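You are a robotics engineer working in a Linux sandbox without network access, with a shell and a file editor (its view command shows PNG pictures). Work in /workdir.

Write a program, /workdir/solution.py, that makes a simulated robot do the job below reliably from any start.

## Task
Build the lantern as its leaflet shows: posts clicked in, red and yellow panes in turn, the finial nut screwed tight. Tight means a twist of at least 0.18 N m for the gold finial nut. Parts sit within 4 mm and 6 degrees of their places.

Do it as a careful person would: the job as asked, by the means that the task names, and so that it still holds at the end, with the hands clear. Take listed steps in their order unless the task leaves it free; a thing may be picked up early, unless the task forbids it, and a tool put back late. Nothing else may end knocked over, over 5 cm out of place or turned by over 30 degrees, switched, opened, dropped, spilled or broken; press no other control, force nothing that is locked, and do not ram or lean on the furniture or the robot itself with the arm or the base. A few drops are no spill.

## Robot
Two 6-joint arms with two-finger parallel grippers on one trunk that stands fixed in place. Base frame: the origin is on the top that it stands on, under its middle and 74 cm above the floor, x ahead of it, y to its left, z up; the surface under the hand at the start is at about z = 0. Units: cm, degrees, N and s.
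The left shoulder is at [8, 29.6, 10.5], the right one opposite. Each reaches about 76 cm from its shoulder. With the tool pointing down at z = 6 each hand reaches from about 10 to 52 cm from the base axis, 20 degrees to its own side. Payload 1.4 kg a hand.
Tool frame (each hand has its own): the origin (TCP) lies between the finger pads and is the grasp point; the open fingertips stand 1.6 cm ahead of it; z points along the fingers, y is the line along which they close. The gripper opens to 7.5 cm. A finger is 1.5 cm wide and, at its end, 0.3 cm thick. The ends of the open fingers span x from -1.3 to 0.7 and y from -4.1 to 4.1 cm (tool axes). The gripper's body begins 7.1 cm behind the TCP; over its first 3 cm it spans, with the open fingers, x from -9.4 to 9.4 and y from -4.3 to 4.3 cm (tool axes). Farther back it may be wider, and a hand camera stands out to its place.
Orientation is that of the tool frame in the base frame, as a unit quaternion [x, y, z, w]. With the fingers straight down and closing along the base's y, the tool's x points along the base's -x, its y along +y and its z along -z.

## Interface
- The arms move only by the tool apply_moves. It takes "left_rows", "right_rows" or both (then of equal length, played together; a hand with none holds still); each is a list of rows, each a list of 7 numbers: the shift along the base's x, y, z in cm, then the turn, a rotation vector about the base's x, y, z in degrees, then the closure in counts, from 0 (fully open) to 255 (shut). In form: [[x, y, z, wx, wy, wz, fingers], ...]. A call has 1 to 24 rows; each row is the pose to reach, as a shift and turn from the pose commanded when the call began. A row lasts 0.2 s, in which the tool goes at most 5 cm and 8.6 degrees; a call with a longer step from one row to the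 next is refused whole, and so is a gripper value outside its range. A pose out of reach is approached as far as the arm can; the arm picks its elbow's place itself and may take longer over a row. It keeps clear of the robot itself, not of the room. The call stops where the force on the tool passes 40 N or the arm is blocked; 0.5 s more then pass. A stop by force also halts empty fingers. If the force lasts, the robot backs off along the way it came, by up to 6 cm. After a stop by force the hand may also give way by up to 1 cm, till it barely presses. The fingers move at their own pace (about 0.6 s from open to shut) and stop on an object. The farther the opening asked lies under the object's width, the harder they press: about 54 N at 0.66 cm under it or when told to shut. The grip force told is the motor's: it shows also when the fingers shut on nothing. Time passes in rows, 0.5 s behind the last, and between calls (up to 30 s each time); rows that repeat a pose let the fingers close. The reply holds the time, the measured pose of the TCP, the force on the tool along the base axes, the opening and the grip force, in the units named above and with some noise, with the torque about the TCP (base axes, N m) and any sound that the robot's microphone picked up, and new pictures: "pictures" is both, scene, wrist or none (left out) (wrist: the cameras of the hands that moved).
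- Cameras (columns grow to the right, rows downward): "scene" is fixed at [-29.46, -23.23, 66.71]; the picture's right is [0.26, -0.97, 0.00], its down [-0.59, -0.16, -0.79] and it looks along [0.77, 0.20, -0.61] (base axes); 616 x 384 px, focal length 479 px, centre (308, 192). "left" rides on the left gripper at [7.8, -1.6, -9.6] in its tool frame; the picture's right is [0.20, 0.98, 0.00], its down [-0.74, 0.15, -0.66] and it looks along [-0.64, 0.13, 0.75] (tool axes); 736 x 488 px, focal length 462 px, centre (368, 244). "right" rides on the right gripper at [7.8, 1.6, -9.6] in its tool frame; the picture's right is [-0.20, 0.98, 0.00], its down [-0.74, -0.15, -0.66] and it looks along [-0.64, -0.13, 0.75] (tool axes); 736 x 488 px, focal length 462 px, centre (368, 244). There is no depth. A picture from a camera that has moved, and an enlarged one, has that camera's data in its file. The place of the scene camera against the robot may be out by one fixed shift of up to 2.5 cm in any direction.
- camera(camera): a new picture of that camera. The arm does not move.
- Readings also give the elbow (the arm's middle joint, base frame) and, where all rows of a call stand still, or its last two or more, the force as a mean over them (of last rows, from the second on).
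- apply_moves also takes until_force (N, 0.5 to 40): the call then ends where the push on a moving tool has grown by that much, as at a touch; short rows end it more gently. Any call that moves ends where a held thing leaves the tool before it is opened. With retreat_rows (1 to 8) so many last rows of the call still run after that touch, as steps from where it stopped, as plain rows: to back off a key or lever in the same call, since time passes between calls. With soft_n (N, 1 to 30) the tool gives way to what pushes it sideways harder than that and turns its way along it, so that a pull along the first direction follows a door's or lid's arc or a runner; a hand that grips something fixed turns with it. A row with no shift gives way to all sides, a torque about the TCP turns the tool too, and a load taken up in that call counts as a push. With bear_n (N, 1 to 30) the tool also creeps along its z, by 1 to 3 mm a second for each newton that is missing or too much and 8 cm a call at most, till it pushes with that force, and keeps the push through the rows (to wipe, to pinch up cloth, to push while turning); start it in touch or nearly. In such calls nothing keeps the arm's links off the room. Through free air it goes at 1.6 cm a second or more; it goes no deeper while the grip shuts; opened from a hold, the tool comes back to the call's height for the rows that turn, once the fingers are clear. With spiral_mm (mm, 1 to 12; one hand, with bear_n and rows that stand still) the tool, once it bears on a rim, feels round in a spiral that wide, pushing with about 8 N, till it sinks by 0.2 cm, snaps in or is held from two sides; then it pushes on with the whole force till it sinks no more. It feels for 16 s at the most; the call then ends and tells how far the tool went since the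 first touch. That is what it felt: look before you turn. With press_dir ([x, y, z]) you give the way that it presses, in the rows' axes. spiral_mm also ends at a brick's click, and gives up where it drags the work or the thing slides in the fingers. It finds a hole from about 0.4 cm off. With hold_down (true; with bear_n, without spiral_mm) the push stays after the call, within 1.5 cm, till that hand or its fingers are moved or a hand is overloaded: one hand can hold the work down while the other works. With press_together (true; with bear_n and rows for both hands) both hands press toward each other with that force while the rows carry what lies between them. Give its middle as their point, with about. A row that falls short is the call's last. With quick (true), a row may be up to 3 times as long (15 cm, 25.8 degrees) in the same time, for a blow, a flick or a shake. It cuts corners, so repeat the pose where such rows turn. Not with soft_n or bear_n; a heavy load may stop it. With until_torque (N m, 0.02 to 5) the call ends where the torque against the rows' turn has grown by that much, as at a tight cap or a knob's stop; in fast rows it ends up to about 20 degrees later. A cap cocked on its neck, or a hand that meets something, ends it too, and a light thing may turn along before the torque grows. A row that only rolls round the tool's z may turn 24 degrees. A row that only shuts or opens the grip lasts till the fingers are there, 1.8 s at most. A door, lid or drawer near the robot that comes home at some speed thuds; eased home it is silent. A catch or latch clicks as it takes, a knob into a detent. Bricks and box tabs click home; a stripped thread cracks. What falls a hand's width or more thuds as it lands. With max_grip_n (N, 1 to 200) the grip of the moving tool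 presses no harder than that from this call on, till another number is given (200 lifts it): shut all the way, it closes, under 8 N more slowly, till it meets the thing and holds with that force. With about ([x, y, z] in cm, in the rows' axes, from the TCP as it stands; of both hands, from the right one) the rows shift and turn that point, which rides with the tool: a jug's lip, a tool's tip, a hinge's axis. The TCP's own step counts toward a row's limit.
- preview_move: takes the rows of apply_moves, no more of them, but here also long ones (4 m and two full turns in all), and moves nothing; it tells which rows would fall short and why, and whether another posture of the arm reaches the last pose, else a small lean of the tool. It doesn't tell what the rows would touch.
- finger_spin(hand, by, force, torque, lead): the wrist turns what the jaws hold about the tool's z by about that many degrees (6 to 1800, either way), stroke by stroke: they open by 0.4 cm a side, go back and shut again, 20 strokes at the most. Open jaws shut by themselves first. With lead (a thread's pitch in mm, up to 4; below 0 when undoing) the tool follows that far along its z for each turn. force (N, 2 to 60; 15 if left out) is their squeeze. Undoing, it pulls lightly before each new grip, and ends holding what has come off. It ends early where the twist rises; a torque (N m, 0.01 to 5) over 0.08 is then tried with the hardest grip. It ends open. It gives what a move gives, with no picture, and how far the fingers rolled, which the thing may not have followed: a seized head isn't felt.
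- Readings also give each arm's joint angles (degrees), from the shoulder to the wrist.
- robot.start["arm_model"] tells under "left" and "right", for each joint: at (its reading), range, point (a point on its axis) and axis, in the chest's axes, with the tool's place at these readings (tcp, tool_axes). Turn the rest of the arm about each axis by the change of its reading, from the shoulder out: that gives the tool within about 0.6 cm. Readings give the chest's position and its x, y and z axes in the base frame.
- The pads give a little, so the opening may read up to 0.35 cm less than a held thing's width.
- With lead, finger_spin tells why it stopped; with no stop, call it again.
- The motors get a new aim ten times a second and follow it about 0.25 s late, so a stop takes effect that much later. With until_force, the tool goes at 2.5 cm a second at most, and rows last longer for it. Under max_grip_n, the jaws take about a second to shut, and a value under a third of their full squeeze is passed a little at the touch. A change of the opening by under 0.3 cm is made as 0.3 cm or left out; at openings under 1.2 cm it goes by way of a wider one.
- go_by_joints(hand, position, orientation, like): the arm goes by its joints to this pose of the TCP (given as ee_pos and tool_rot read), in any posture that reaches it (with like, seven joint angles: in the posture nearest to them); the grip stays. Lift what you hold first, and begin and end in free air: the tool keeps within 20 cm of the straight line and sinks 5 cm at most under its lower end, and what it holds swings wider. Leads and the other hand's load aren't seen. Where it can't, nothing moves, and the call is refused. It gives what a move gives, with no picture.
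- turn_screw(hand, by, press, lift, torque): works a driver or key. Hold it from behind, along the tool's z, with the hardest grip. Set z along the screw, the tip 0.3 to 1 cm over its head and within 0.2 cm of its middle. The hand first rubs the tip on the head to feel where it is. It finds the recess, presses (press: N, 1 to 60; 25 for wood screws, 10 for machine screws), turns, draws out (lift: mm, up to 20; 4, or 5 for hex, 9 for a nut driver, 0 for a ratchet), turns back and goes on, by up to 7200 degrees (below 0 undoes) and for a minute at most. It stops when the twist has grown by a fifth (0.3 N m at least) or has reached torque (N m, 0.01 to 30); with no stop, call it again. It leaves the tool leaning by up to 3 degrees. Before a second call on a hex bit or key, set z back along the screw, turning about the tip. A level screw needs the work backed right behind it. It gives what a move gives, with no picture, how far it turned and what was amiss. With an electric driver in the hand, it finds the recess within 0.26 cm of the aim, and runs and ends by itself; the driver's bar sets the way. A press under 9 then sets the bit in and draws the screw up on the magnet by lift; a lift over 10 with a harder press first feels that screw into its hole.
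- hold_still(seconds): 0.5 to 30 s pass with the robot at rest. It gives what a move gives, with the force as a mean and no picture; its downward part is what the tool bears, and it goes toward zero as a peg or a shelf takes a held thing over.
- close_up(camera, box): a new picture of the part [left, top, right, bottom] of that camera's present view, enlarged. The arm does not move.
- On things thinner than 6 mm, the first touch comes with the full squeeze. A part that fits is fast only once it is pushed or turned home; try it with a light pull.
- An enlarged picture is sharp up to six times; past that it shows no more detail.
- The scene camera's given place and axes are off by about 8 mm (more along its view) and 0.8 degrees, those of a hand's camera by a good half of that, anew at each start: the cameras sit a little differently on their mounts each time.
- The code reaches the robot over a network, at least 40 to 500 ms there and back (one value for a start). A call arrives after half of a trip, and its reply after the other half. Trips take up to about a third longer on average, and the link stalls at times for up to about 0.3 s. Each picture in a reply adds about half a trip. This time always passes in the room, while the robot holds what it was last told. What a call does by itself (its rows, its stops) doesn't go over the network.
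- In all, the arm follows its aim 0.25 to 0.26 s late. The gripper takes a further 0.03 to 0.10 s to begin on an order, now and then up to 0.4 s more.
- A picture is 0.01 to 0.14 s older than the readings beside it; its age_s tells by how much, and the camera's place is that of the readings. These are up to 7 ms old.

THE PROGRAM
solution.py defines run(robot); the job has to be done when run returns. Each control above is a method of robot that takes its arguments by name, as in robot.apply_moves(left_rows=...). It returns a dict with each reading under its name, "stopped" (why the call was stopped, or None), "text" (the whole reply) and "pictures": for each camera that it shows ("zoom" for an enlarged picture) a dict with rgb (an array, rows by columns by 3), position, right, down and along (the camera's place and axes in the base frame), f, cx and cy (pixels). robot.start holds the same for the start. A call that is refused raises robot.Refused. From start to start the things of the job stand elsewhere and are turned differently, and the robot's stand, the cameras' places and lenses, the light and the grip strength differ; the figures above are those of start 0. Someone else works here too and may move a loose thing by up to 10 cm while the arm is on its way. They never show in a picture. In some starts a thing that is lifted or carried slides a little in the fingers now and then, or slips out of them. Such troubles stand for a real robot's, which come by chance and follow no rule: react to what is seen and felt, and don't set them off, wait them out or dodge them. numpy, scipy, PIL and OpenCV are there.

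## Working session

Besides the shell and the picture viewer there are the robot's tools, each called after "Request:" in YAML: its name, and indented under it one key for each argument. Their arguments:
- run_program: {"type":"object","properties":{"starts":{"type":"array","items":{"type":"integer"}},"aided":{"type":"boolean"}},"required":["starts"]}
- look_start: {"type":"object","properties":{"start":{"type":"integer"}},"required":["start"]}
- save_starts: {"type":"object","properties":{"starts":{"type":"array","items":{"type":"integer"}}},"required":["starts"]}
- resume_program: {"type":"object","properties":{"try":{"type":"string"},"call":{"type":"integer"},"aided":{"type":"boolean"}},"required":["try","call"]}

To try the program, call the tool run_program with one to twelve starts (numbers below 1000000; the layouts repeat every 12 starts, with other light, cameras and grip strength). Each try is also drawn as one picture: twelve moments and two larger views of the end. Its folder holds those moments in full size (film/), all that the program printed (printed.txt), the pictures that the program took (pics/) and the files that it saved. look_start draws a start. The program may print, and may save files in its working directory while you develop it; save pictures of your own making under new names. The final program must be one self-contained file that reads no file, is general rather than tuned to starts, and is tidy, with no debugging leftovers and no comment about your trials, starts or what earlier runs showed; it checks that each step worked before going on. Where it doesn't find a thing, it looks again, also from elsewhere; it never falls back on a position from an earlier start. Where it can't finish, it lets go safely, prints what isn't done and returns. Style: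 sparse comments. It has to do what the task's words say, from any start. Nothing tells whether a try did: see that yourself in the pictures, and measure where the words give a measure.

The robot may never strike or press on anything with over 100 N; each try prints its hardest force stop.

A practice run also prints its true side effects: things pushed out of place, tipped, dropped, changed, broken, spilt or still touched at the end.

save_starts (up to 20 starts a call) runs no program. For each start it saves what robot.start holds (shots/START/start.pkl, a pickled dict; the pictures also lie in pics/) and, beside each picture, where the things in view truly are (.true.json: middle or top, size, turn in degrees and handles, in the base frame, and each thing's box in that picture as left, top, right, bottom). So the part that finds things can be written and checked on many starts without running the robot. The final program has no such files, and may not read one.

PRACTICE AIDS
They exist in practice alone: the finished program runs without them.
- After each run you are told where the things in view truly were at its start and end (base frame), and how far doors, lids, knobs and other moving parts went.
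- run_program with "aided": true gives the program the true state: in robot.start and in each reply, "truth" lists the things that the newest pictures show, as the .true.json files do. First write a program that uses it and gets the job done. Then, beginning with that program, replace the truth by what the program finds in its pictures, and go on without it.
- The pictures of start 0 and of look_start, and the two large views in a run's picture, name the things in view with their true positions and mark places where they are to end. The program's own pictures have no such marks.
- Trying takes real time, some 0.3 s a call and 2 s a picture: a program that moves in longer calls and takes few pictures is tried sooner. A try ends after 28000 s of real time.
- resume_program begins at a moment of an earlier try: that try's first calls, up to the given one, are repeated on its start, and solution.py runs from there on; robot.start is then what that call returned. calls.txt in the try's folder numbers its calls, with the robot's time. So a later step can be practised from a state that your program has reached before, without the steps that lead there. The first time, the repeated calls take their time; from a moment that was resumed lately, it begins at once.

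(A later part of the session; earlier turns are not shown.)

View /workdir/w/a.png

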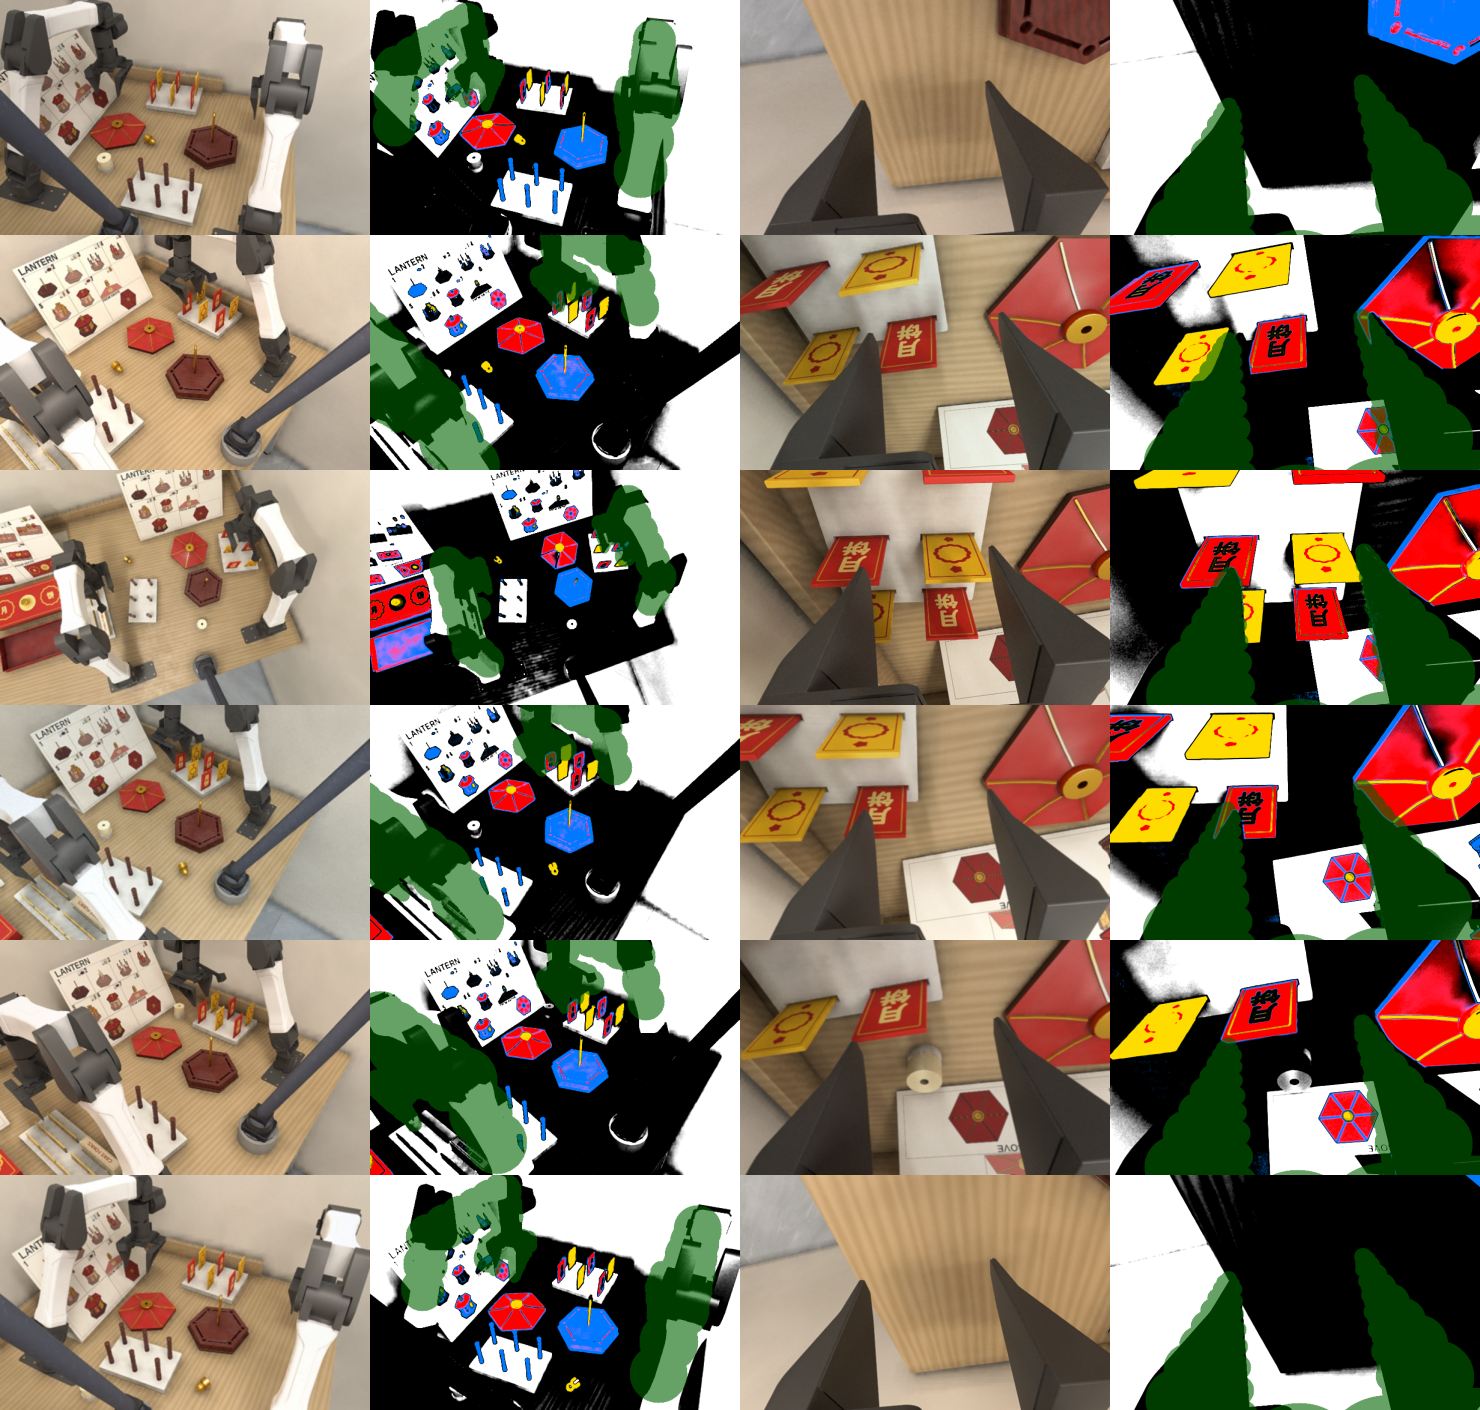

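```bash
cd /workdir && ls -la . src w && wc -l src/*.py
```

```text
.:
total 132
drwxr-xr-x  9 agent agent  4096 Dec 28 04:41 .
drwxr-xr-x 22 root  root   4096 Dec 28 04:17 ..
drwxr-xr-x  2 agent agent  4096 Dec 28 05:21 __pycache__
drwxr-xr-x  2 agent agent  4096 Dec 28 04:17 pics
drwxr-xr-x 17 agent agent  4096 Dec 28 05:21 runs
drwxr-xr-x 34 agent agent  4096 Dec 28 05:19 shots
-rw-r--r--  1 agent agent 93586 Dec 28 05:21 solution.py
drwxr-xr-x  2 agent agent  4096 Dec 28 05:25 src
drwxr-xr-x  3 agent agent  4096 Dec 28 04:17 start0
drwxr-xr-x  2 agent agent  4096 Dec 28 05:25 w

src:
total 92
drwxr-xr-x 2 agent agent  4096 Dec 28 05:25 .
drwxr-xr-x 9 agent agent  4096 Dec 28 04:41 ..
-rw-r--r-- 1 agent agent  4524 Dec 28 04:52 a_kin.py
-rw-r--r-- 1 agent agent  4887 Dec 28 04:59 b_shapes.py
-rw-r--r-- 1 agent agent 14035 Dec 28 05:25 c_vision.py
-rw-r--r-- 1 agent agent 15116 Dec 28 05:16 d_arm.py
-rw-r--r-- 1 agent agent  6258 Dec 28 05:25 e_find.py
-rw-r--r-- 1 agent agent  9149 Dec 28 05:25 e_plan.py
-rw-r--r-- 1 agent agent 12413 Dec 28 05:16 f_job.py

w:
total 14296
drwxr-xr-x 2 agent agent    4096 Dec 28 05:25 .
drwxr-xr-x 9 agent agent    4096 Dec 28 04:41 ..
-rw-r--r-- 1 agent agent 2030667 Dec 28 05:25 a.png
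-rw-r--r-- 1 agent agent    4876 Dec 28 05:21 aid.py
-rw-r--r-- 1 agent agent   75044 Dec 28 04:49 b.png
-rw-r--r-- 1 agent agent    4068 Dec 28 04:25 base0.py
-rw-r--r-- 1 agent agent    5025 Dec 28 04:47 cal.py
-rw-r--r-- 1 agent agent    1684 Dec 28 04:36 dev.py
-rw-r--r-- 1 agent agent     311 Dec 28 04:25 dumpl.py
-rw-r--r-- 1 agent agent   61712 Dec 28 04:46 err.pkl
-rw-r--r-- 1 agent agent    2983 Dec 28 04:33 exp_base.py
-rw-r--r-- 1 agent agent  611078 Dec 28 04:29 g_x+.png
-rw-r--r-- 1 agent agent  575027 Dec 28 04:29 g_x+f.png
-rw-r--r-- 1 agent agent  607366 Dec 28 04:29 g_x-.png
-rw-r--r-- 1 agent agent  575251 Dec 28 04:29 g_x-s.png
-rw-r--r-- 1 agent agent  612155 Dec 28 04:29 g_y+.png
-rw-r--r-- 1 agent agent  590661 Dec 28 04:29 g_y+f.png
-rw-r--r-- 1 agent agent     917 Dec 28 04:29 grid.py
-rw-r--r-- 1 agent agent    2172 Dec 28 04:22 kin.py
-rw-r--r-- 1 agent agent   25914 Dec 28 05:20 layout_table.py
-rw-r--r-- 1 agent agent     816 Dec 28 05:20 layouts.py
-rw-r--r-- 1 agent agent     922 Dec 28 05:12 lib.py
-rw-r--r-- 1 agent agent 2781140 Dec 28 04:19 m0.png
-rw-r--r-- 1 agent agent 2874985 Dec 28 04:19 m1.png
-rw-r--r-- 1 agent agent 3031437 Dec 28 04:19 m2.png
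-rw-r--r-- 1 agent agent     524 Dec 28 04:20 mont.py
-rw-r--r-- 1 agent agent     969 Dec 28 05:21 o1.txt
-rw-r--r-- 1 agent agent     952 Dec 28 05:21 o2.txt
-rw-r--r-- 1 agent agent    1088 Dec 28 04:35 prof.py
-rw-r--r-- 1 agent agent     618 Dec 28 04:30 rect.py
-rw-r--r-- 1 agent agent    1205 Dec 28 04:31 rect2.py
-rw-r--r-- 1 agent agent    1004 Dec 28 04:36 t1.py
-rw-r--r-- 1 agent agent     963 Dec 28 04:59 t10.py
-rw-r--r-- 1 agent agent     678 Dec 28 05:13 t11.py
-rw-r--r-- 1 agent agent     416 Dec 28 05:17 t12.py
-rw-r--r-- 1 agent agent     655 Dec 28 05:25 t13.py
-rw-r--r-- 1 agent agent    1401 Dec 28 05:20 t2.py
-rw-r--r-- 1 agent agent    1642 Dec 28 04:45 t3.py
-rw-r--r-- 1 agent agent     835 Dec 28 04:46 t4.py
-rw-r--r-- 1 agent agent    1058 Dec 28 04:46 t5.py
-rw-r--r-- 1 agent agent    1988 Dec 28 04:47 t6.py
-rw-r--r-- 1 agent agent    1034 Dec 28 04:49 t7.py
-rw-r--r-- 1 agent agent    1724 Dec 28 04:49 t8.py
-rw-r--r-- 1 agent agent     457 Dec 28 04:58 t9.py
-rw-r--r-- 1 agent agent     847 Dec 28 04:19 tab.py
-rwxr-xr-x 1 agent agent     149 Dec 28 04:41 x.sh
-rw-r--r-- 1 agent agent    1533 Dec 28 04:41 x1.py
-rw-r--r-- 1 agent agent    1908 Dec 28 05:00 x2.py
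-rw-r--r-- 1 agent agent    2647 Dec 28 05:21 x3.py
  145 src/a_kin.py
   80 src/b_shapes.py
  295 src/c_vision.py
  287 src/d_arm.py
  117 src/e_find.py
  171 src/e_plan.py
  248 src/f_job.py
 1343 total
```

```bash
cd /workdir && cat src/a_kin.py src/b_shapes.py
```

```text
from collections import namedtuple

import numpy as np
import cv2
from scipy.optimize import least_squares
from scipy.sparse.csgraph import dijkstra
from scipy.spatial import ConvexHull
from scipy.spatial.transform import Rotation

HANDS = ("left", "right")
UP = np.array([0., 0., 1.])
DOWN = np.diag([-1., 1., -1.])
rad, deg, norm = np.radians, np.degrees, np.linalg.norm


class Trouble(Exception):
    """A step did not work."""


# ---------------------------------------------------------------- geometry

def turn(axis, a):
    a = np.asarray(a, float)
    R = np.zeros(a.shape + (3, 3))
    i, j = (axis + 1) % 3, (axis + 2) % 3
    R[..., axis, axis] = 1
    R[..., i, i] = R[..., j, j] = np.cos(a)
    R[..., j, i] = np.sin(a)
    R[..., i, j] = -np.sin(a)
    return R


def rx(d):
    return turn(0, rad(d))


def ry(d):
    return turn(1, rad(d))


def rz(d):
    return turn(2, rad(d))


def pose(p=(0, 0, 0), R=np.eye(3)):
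    p = np.asarray(p, float)
    T = np.zeros(np.broadcast_shapes(p.shape[:-1], R.shape[:-2]) + (4, 4))
    T[..., :3, :3], T[..., :3, 3], T[..., 3, 3] = R, p, 1
    return T


def inv(T):
    Rt = np.swapaxes(T[..., :3, :3], -1, -2)
    return pose(-(Rt @ T[..., :3, 3:])[..., 0], Rt)


def apply(T, P):
    return np.asarray(P, float) @ np.swapaxes(T[..., :3, :3], -1, -2) + (T[..., None, :3, 3] if T.ndim > 2 else T[:3, 3])


def expm(w):
    return Rotation.from_rotvec(w).as_matrix()


def logm(R):
    return Rotation.from_matrix(R).as_rotvec()


def unit(v):
    v = np.asarray(v, float)
    return v / np.maximum(norm(v, axis=-1, keepdims=True), 1e-9)


def shifted(T, d):
    return pose(T[..., :3, 3] + np.asarray(d, float), T[..., :3, :3])


def swing(a, b):
    """The smallest rotation that takes direction a to direction b."""
    c = np.cross(a, b)
    return expm(unit(c) * np.arctan2(norm(c), np.dot(a, b)))


def angle(a, b):
    return deg(np.arctan2(norm(np.cross(a, b)), np.dot(a, b)))


def heading(v):
    return deg(np.arctan2(v[1], v[0]))


def apart(A, B):
    return norm(A[:3, 3] - B[:3, 3]), deg(norm(logm(A[:3, :3].T @ B[:3, :3])))


def line(A, B, n):
    s = np.arange(1, n + 1)[:, None] / n
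    return pose(A[:3, 3] + s * (B[:3, 3] - A[:3, 3]), expm(s * logm(B[:3, :3] @ A[:3, :3].T)) @ A[:3, :3])


def pointing(head, lean):
    """Tool axes with level jaws, the fingers leaning from straight down toward the heading."""
    return rz(head) @ ry(-np.asarray(lean, float)) @ DOWN


# -------------------------------------------------------------- kinematics

SHOULDER, UPPER, FORE, BEND, WRIST = 2.0, 26.41, 25.22, rad(13.74), 7.41
WRIST_IN_TOOL = np.array([-4.406, 0, -16.62])
LEVEL = np.array([[0., 0, 1], [0, 1, 0], [-1, 0, 0]])
LOW = rad([-145, -88, 2, -88, -88, -118])
HIGH = rad([145, 118, 175, 88, 88, 118])


def forward(root, q):
    """Tool pose, and the places of shoulder, elbow, pitch joint and wrist."""
    q = np.moveaxis(q, -1, 0)
    fore = q[1] + q[2] - np.pi / 2
    pitch = fore + q[3]
    one = np.ones_like(pitch)
    r = np.cumsum([SHOULDER * one, UPPER * np.sin(q[1]), FORE * np.cos(fore - BEND), WRIST * np.cos(pitch)], 0)
    z = np.cumsum([0 * one, UPPER * np.cos(q[1]), -FORE * np.sin(fore - BEND), -WRIST * np.sin(pitch)], 0)
    joints = np.stack([r * np.cos(q[0]), r * np.sin(q[0]), z], -1) + root
    R = turn(2, q[0]) @ turn(1, pitch) @ turn(2, q[4]) @ turn(0, q[5]) @ LEVEL
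    return pose(joints[3] - R @ WRIST_IN_TOOL, R), joints


def inverse(root, T, zero=0):
    """Joint angles, and the room left to the nearest limit in degrees (below 0: out of reach)."""
    R = T[..., :3, :3]
    W = T[..., :3, 3] + R @ WRIST_IN_TOOL - root
    yaw = np.arctan2(W[..., 1], W[..., 0])
    M = turn(2, -yaw) @ R @ LEVEL.T
    pitch = np.arctan2(-M[..., 2, 0], M[..., 0, 0])
    pitch = np.where(pitch < -np.pi / 2, pitch + 2 * np.pi, pitch)
    reach = np.hypot(W[..., 0], W[..., 1])
    r, z = reach - SHOULDER - WRIST * np.cos(pitch), W[..., 2] + WRIST * np.sin(pitch)
    d = np.hypot(r, z)
    knee = np.arccos(np.clip((d * d - UPPER ** 2 - FORE ** 2) / (2 * UPPER * FORE), -1, 1))
    lift = np.arctan2(r, z) - np.arctan2(FORE * np.sin(knee), UPPER + FORE * np.cos(knee))
    elbow = knee + BEND
    q = np.stack([yaw, lift, elbow, pitch - lift - elbow + np.pi / 2, np.arcsin(np.clip(M[..., 1, 0], -1, 1)),
                  np.arctan2(-M[..., 1, 2], M[..., 1, 1])], -1) - zero
    room = deg(np.minimum(q - LOW, HIGH - q).min(-1))
    return q, np.minimum(room, np.minimum(5 * (UPPER + FORE - 0.3 - d), 3 * (reach - 6)))


# ------------------------------------------------------------------ shapes

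# Brightness, redness and yellowness of each material against the table's (see tone).
TONES = {
    "table": (0, 0, 0), "wood": (-0.4, 0.28, -0.11), "post": (-0.66, 0.37, -0.05), "hole": (-1.05, 0.42, -0.11), "white": (0.17, -0.12, -0.15),
    "red": (-0.33, 0.9, -0.1), "yellow": (-0.24, 0.14, 0.67), "gold": (-0.27, 0.16, 0.6), "cream": (0.23, -0.1, -0.06),
    "tan": (-0.01, -0.03, 0.01), "grey": (-0.13, -0.06, -0.08), "hand": (-0.57, -0.08, -0.13), "unknown": (0, 0, 0)}
MATERIAL = {name: i for i, name in enumerate(TONES)}
TONE = np.array(list(TONES.values()))
DECK, CIRCLE, APOTHEM, ROD_TOP = 2.6, 7.23, 6.26, 14.3


class Piece:
    """A convex piece of a thing. Marks lie on a surface; quiet pieces only hide others."""

    def __init__(self, points, material, mark=False, quiet=False):
        self.points = P = np.asarray(points, float)
        self.material, self.mark, self.quiet = MATERIAL[material], mark, quiet or material == "unknown"
        hull = ConvexHull(P)
        self.planes = np.unique(np.round(hull.equations, 4), axis=0)
        face = np.repeat(np.arange(len(hull.simplices)), 3)
        other = hull.neighbors.ravel()
        n1, n2 = hull.equations[face, :3], hull.equations[other, :3]
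        keep = (face < other) & ((n1 * n2).sum(1) < 0.99995)
        self.ends = hull.simplices[:, [[1, 2], [0, 2], [0, 1]]].reshape(-1, 2)[keep]
        self.n1, self.n2 = n1[keep], n2[keep]
        self.centre = (P.min(0) + P.max(0)) / 2
        self.radius = norm(P - self.centre, axis=1).max()


def lathe(profile, n=24, at=(0, 0)):
    a = np.arange(n) * 2 * np.pi / n
    return np.array([(at[0] + r * np.cos(t), at[1] + r * np.sin(t), z) for z, r in profile for t in a])


def block(x, y, z0, z1, at=(0, 0)):
    return np.array([(at[0] + i * x / 2, at[1] + j * y / 2, z) for i in (-1, 1) for j in (-1, 1) for z in (z0, z1)])


def rounded(x, y, r, z0, z1):
    corner = lathe([(z0, r), (z1, r)], 8)
    return np.concatenate([corner + (i * (x / 2 - r), j * (y / 2 - r), 0) for i in (-1, 1) for j in (-1, 1)])


SHAPE = {
    "base": [Piece(lathe([(0.1, 9.4), (0.76, 9.4), (0.82, 9.34)], 6), "wood"),
             Piece(lathe([(0.3, 8.95), (DECK - 0.06, 8.95), (DECK, 8.89)], 6), "wood"),
             Piece(lathe([(DECK, 0.38), (ROD_TOP - 0.15, 0.38), (ROD_TOP, 0.26)], 16), "gold")]
    + [Piece(lathe([(DECK - 0.02, 0.56), (DECK - 0.01, 0.56)], 16, (CIRCLE, 0)) @ rz(a).T, "hole", mark=True)
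       for a in range(0, 360, 60)]
    + [Piece(block(0.51, 5.28, DECK - 0.02, DECK - 0.01, (APOTHEM, 0)) @ rz(a).T, "hole", mark=True)
       for a in range(30, 360, 60)],
    "roof": [Piece(lathe([(0, 9.41), (1.1, 9.41)], 6), "wood"),
             Piece(lathe([(1.1, 9.41), (1.4, 3)], 6), "red"),
             Piece(lathe([(1.3, 5.5), (2.7, 1.9)], 6), "red", quiet=True),
             Piece(lathe([(2.1, 1.9), (3.58, 1.9)]), "red", quiet=True),
             Piece(lathe([(3.58, 1.9), (3.6, 1.9)]), "gold"),
             Piece(lathe([(3.6, 0.5), (3.61, 0.5)], 16), "hole", mark=True)],
    "post": [Piece(lathe(profile, 16), "post") for profile in (
        [(0, 0.3), (0.15, 0.44), (1.2, 0.44)], [(1.2, 0.675), (2.4, 0.675), (2.6, 0.565)],
        [(2.6, 0.565), (2.8, 0.675), (3.05, 0.675), (3.3, 0.605)], [(3.3, 0.605), (6.9, 0.605)],
        [(6.9, 0.605), (7.15, 0.675), (7.4, 0.675), (7.6, 0.565)], [(7.6, 0.565), (7.8, 0.675), (8.9, 0.675), (9, 0.575)])],
    "red": [Piece(block(5.06, 0.39, 0, 9.1), "red")],
    "yellow": [Piece(block(5.06, 0.39, 0, 9.1), "yellow")],
    "ring": [Piece(lathe([(0, 2.1), (1.4, 2.1)]), "grey"), Piece(lathe([(1.4, 2), (4.38, 2)]), "tan"),
             Piece(lathe([(4.38, 2), (4.4, 2)]), "cream"), Piece(lathe([(4.4, 0.5), (4.41, 0.5)], 16), "hole", mark=True)],
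    "nut": [Piece(lathe([(0, 1.37), (1.44, 1.37)]), "gold"),
            Piece(lathe([(1.44, 0.58), (1.86, 0.97), (2.42, 1.19), (3, 1.07), (3.7, 0.32)]), "gold")],
    "post rack": [Piece(rounded(12, 19, 0.4, 0.17, 2), "white")],
    "pane rack": [Piece(rounded(16, 19, 0.4, 0.17, 2), "white")],
    "finger": [Piece([(0.75, -0.08, 1.39), (0.75, 0.17, 1.39), (-0.51, -0.09, 1.38), (-0.51, 0.25, 1.38),
                      (0.79, 0.05, -1.31), (0.79, 0.63, -1.31), (-1.7, 0.4, -1.31)], "hand"),
               Piece([(-0.51, -0.09, 1.38), (0.79, 0.05, -1.31), (0.79, 0.63, -1.31), (-4.39, 0.12, -2.87), (-4.8, 1, -2.87),
                      (0.79, 2.2, -5.09), (0.23, 2.52, -6.77), (0.2, 0.4, -6.77), (-6.2, 0.5, -6.77), (-6.2, 1.8, -6.77)], "hand")],
    "palm": [Piece(points, "unknown") for points in (
        block(10.4, 9, -9.4, -6.7, (-4.3, 0)), block(11, 13, -7.4, -6.4, (-4.4, 0)), block(4, 4, -6.7, -4.9, (-7.8, 0)),
        lathe([(-24, 3.6), (-9, 3.2)], 8, (-4.4, 0)), block(7, 1.2, -12.6, -11.3, (2, 0)))],
    "lens": [Piece(block(3.6, 3.6, -3.4, 0), "unknown")]}
```

```bash
cd /workdir && cat src/c_vision.py
```

```text
# ------------------------------------------------------------------ vision

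def spread(cm, degrees):
    """Information matrix of a pose with these standard deviations."""
    return np.diag(1 / np.r_[np.ones(3) * cm, rad(np.ones(3) * degrees)] ** 2)


class Node:
    """A frame with an estimated pose T in its parent, and perhaps a shape."""

    def __init__(self, kind, T, parent=None):
        self.kind, self.T, self.parent = kind, np.array(T, float), parent
        self.pieces = SHAPE.get(kind, [])

    def world(self):
        return self.T if self.parent is None else self.parent.world() @ self.T

    def chain(self):
        return [self] + (self.parent.chain() if self.parent else [])

    def attach(self, parent):
        T = self.world()
        self.parent, self.T = parent, T if parent is None else inv(parent.world()) @ T

    @property
    def place(self):
        return self.world()[:3, 3]

    @property
    def axis(self):
        return self.world()[:3, 2]


def tone(rgb):
    """Brightness, redness and yellowness on a log scale, where a colour cast is only an offset."""
    v = np.log(np.asarray(rgb, np.float32) + 12)
    return np.stack([0.6 * v.mean(-1), v[..., 0] - v[..., 1], 0.7 * (v[..., 1] - v[..., 2])], -1)


def camera_pose(picture):
    axes = np.array([picture["right"], picture["down"], picture["along"]], float).T
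    return pose(picture["position"], Rotation.from_matrix(axes).as_matrix())


class View:
    """A picture and the node of the camera that took it."""

    def __init__(self, picture, camera):
        self.camera, self.f = camera, picture["f"]
        self.centre = np.array([picture["cx"], picture["cy"]]) - 0.5
        self.rgb = cv2.GaussianBlur(np.asarray(picture["rgb"], np.float32), (0, 0), 0.7)
        self.size = np.array(self.rgb.shape[1::-1])
        self.tone, self.open = tone(self.rgb), np.ones(self.rgb.shape[:2], np.float32)

    def project(self, X):
        C = apply(inv(self.camera.world()), X)
        return self.centre + self.f * C[..., :2] / np.maximum(C[..., 2:], 0.1), C

    def rays(self, uv):
        d = np.concatenate([(uv - self.centre) / self.f, np.ones(np.shape(uv)[:-1] + (1,))], -1)
        return unit(d @ self.camera.world()[:3, :3].T)

    def inside(self, uv, margin=3):
        return ((uv > margin) & (uv < self.size - 1 - margin)).all(-1)

    def shows(self, uv, C):
        return self.inside(uv) & (C[..., 2] > 3) & (sample(self.open, uv) > 0.5)


def sample(image, uv):
    uv = np.asarray(uv, np.float32)
    if not uv.size:
        return np.zeros(uv.shape[:-1] + image.shape[2:], np.float32)
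    flat = np.clip(uv.reshape(len(uv), -1, 2), -9, 9999)
    return cv2.remap(image, flat, None, cv2.INTER_LINEAR, borderMode=cv2.BORDER_REPLICATE).reshape(uv.shape[:-1] + image.shape[2:])


def cast(eye, rays, things):
    """For each ray the distance, material and index of the first thing it meets."""
    far = np.where(rays[:, 2] < -0.01, -eye[2] / np.minimum(rays[:, 2], -0.01) + 1.5, 1e3)
    material, who = np.full(len(rays), MATERIAL["table"]), np.full(len(rays), -1)
    for k, thing in enumerate(things):
        T = thing.world()
        o, d = (eye - T[:3, 3]) @ T[:3, :3], rays @ T[:3, :3]
        for piece in thing.pieces:
            to = piece.centre - o
            along = d @ to
            near = np.flatnonzero((to @ to - along ** 2 < piece.radius ** 2) & (along > -piece.radius))
            if not len(near):
                continue
            slope = d[near] @ piece.planes[:, :3].T
            t = -(piece.planes[:, :3] @ o + piece.planes[:, 3]) / np.where(np.abs(slope) < 1e-9, 1e-9, slope)
            enter, leave = np.where(slope < 0, t, -1e9).max(1), np.where(slope >= 0, t, 1e9).min(1)
            met = (enter < leave) & (enter > 0.5)
            enter = enter - 0.5 * piece.mark
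            met &= enter < far[near]
            i = near[met]
            far[i], material[i], who[i] = enter[met], piece.material, k
    return far, material, who


class Outline:
    """Points along the visible outlines of some things in a view, with the contrast expected at each."""

    def __init__(self, view, targets, things, gap=5.0):
        self.view, self.targets = view, targets
        eye = view.camera.place
        rows = []
        for k, thing in enumerate(targets):
            T = thing.world()
            o = (eye - T[:3, 3]) @ T[:3, :3]
            for piece in thing.pieces:
                if piece.quiet:
                    continue
                A, B = piece.points[piece.ends[:, 0]], piece.points[piece.ends[:, 1]]
                rim = np.flatnonzero(((o - A) * piece.n1).sum(1) * ((o - A) * piece.n2).sum(1) < 0)
                A, B = A[rim], B[rim]
                sight = (A + B) / 2 - o
                out = np.cross(B - A, sight)
                length = norm(out, axis=1) / (sight ** 2).sum(1) * view.f
                out = unit(out) * np.sign((out * (piece.n1 + piece.n2)[rim]).sum(1))[:, None]
                count = np.where(length < 1.5, 0, np.clip(np.round(length / gap), 1, 150)).astype(int)
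                e = np.repeat(np.arange(len(rim)), count)
                s = (np.arange(len(e)) - np.repeat(np.cumsum(count) - count, count) + 0.5) / count[e]
                rows.append(np.c_[A[e] + s[:, None] * (B - A)[e], out[e] @ T[:3, :3].T, np.full(len(e), k),
                                  np.full(len(e), piece.material), np.minimum(length[e] / count[e] / gap, 1)])
        rows = np.concatenate(rows)
        self.local, self.who = rows[:, :3], rows[:, 6].astype(int)
        uv, C = view.project(self.points())
        n = unit((rows[:, 3:6] @ view.camera.world()[:3, :3])[:, :2])
        ok = np.flatnonzero(view.shows(uv, C))
        depth, own = norm(C[ok], axis=1), rows[ok, 7].astype(int)
        step = max(1.5, view.f / 600)
        far, material, _ = cast(eye, view.rays(np.concatenate([uv[ok] + s * step * n[ok] for s in (-0.7, 1, 2.5)])), things)
        far, material = far.reshape(3, -1), material.reshape(3, -1)
        contrast = TONE[own] - TONE[material[1]]
        seen = (material[0] == own) & (far[0] > depth - 6) & (far[1] > depth - 0.6) & (material[2] == material[1])
        seen &= (material[1] != MATERIAL["unknown"]) & (norm(contrast, axis=1) > 0.1)
        ok = ok[seen]
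        self.local, self.who, self.normal, self.weight = self.local[ok], self.who[ok], n[ok], rows[ok, 8]
        self.contrast = contrast[seen]
        self.uv, self.depth = uv[ok], C[ok, 2]

    def points(self):
        T = np.array([t.world() for t in self.targets])[self.who]
        return np.einsum("nij,nj->ni", T[:, :3, :3], self.local) + T[:, :3, 3]

    def strength(self, step):
        """How well a step in tone, from outside to inside, matches the expected one: 0 to 1."""
        size = norm(self.contrast, axis=1)[:, None]
        along = np.einsum("nkc,nc->nk", step, self.contrast) / size
        return np.clip(along / (0.45 * size), 0, 1) * np.clip(along / (norm(step, axis=2) + 1e-6), 0, 1) ** 2, along

    def search(self, reach, keep=3):
        """Offsets along the normal of the best few edges near each point, and their strengths."""
        s = np.arange(-reach - 5, reach + 6)
        tangent = self.normal[:, ::-1] * (1, -1)
        at = self.uv[:, None] + s[:, None] * self.normal[:, None]
        rgb = sum(sample(self.view.rgb, at + t * tangent[:, None]) for t in (-1.2, 0, 1.2)) / 3
        shade = tone(rgb)
        value, along = self.strength(shade[:, :-4] - shade[:, 4:])
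        peak = np.zeros_like(value)
        peak[:, 1:-1] = (along[:, 1:-1] >= along[:, :-2]) & (along[:, 1:-1] > along[:, 2:])
        value = (value + 0.02 * np.clip(along, 0, 2)) * peak * self.view.inside(at[:, 2:-2], 1)
        value[:, :3] = value[:, -3:] = 0
        best = np.argsort(-value, 1)[:, :keep]
        value = np.take_along_axis(value, best, 1)
        row = np.arange(len(best))[:, None, None]
        window = rgb[row, np.clip(best[..., None] + 2 + np.arange(-3, 4), 0, len(s) - 1)]
        jump = window[:, :, :2].mean(2) - window[:, :, -2:].mean(2)
        rise = np.einsum("nkwc,nkc->nkw", window[:, :, :-1] - window[:, :, 1:], jump)
        rise = np.clip(rise - 0.3 * rise.max(2, keepdims=True), 0, None) + 1e-6
        return s[best + 2] + rise @ (np.arange(6) - 2.5) / rise.sum(2), np.where(value > 0.15, value, 0)

    def best_shift(self, reach, pick=None):
        """The shift of the picture, up to reach pixels, that fits the outline best."""
        k = max(1, int(reach / 14))
        small = cv2.GaussianBlur(self.view.tone, (0, 0), 0.9 * k)
        s = np.arange(-reach, reach + 1, 1.5 * k)
        shifts = np.stack(np.meshgrid(s, s), -1).reshape(-1, 2)
        at, n = self.uv[:, None] + shifts, 1.8 * k * self.normal[:, None]
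        value = self.strength(sample(small, at - n) - sample(small, at + n))[0]
        score = self.weight @ np.where(self.view.inside(at), value, 0.25) / self.weight.sum()
        i = np.argmax(score - 0.06 * (shifts ** 2).sum(1) / reach ** 2)
        return shifts[i], score[i]


def twist_of(T):
    return np.r_[T[:3, 3], logm(T[:3, :3])]


class Fit:
    """Moves the free nodes till the outlines of the targets lie on the edges in the pictures.

    looks: (view, targets) pairs. free: for each node its expected pose and the information on it.
    """

    def __init__(self, looks, free, things):
        self.looks, self.free, self.things = looks, free, things
        self.nodes = list(free)

    def outlines(self, gap):
        found = [Outline(view, targets, self.things, gap) for view, targets in self.looks if targets]
        return [o for o in found if len(o.uv)]

    def slopes(self, o, normal):
        """Pixel positions, and how their offsets along the normal change with each free node."""
        X = o.points()
        uv, C = o.view.project(X)
        g = np.c_[normal, -(normal * C[:, :2]).sum(1) / C[:, 2]] * (o.view.f / C[:, 2:]) @ o.view.camera.world()[:3, :3].T
        J = np.zeros((len(X), len(self.nodes), 6))
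        cameras = o.view.camera.chain()
        for i, node in enumerate(self.nodes):
            sign = np.array([node in t.chain() for t in o.targets], float)[o.who] - (node in cameras)
            if sign.any():
                T = node.world()
                J[:, i] = sign[:, None] * np.c_[g @ T[:3, :3], np.cross(X - T[:3, 3], g) @ T[:3, :3]]
        return uv, J.reshape(len(X), -1)

    def step(self, terms):
        n = 6 * len(self.nodes)
        H, b = np.zeros((n, n)), np.zeros(n)
        for i, node in enumerate(self.nodes):
            T0, info = self.free[node]
            s = slice(6 * i, 6 * i + 6)
            D = inv(T0) @ node.T
            A = np.eye(6)
            A[:3, :3] = D[:3, :3]
            A[3:, 3:] = expm(logm(D[:3, :3]) / 2)
            H[s, s], b[s] = A.T @ info @ A, -A.T @ info @ twist_of(D)
        for J, miss, w in terms:
            H += J.T @ (J * w[:, None])
            b += J.T @ (w * miss)
        self.cov = np.linalg.inv(H)
        for node, d in zip(self.nodes, (self.cov @ b).reshape(-1, 6)):
            node.T = node.T @ pose(d[:3], expm(d[3:]))

    def share(self, o):
        """Weights such that a long outline does not count as endless evidence."""
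        total = np.bincount(o.who, o.weight, len(o.targets))
        most = np.array([120 if t.kind == "base" else 40 for t in o.targets])
        return o.weight * np.minimum(1, most / np.maximum(total, 1))[o.who]

    def rough(self, cm):
        """Slides each view's outlines as a whole onto the picture."""
        jobs = [(o, o.uv + o.best_shift(np.clip(cm * o.view.f / np.median(o.depth), 8, 200))[0])
                for o in self.outlines(10.0)]
        for _ in range(3):
            terms = []
            for o, goal in jobs:
                for axis in np.eye(2):
                    uv, J = self.slopes(o, np.tile(axis, (len(goal), 1)))
                    terms.append((J, (goal - uv) @ axis, self.share(o) / (o.view.f / 15) ** 2))
            self.step(terms)
        return self

    def refine(self, cms=(0.8, 0.5, 0.25, 0.15)):
        for cm in cms:
            jobs = []
            for o in self.outlines(7.0 if cm > 0.3 else 5.0):
                scale = o.view.f / o.depth
                reach = int(np.clip(cm * np.median(scale), 4, 60))
                offset, value = o.search(reach)
                jobs.append((o, offset + (o.uv * o.normal).sum(1)[:, None], value, reach, np.hypot(0.5, 0.02 * scale)))
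            for shrink in (0.6, 0.4, 0.3, 0.2):
                terms = []
                for o, goal, value, reach, noise in jobs:
                    uv, J = self.slopes(o, o.normal)
                    miss = goal - (uv * o.normal).sum(1)[:, None]
                    width = np.maximum(shrink * reach, 1.5 * noise)[:, None]
                    like = value / (1 + (miss / width) ** 2) ** 2
                    k = np.argmax(like, 1)[:, None]
                    miss, like = np.take_along_axis(miss, k, 1)[:, 0], np.take_along_axis(like, k, 1)[:, 0]
                    terms.append((J, miss, self.share(o) * like * (1.5 / width[:, 0]) ** 2))
                self.step(terms)
        self.found = {}
        for o, goal, value, reach, noise in jobs:
            miss = goal - (o.view.project(o.points())[0] * o.normal).sum(1)[:, None]
            hit = ((np.abs(miss) < 2.5 * noise[:, None]) & (value > 0.25)).any(1)
            for k, thing in enumerate(o.targets):
                self.found[o.view, thing] = np.array([o.weight[(o.who == k) & hit].sum(), o.weight[o.who == k].sum()])
        self.jobs = jobs
        return self

    def support(self, things=None, view=None):
        """The share of the outline that lies on edges, and the outline's length in points."""
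        hit, total = sum((n for (v, t), n in self.found.items()
                          if (things is None or t in things) and view in (None, v)), np.zeros(2))
        return hit / max(total, 1e-6), total

    def doubt(self, node):
        i = 6 * self.nodes.index(node)
        return self.cov[i:i + 6, i:i + 6]
```

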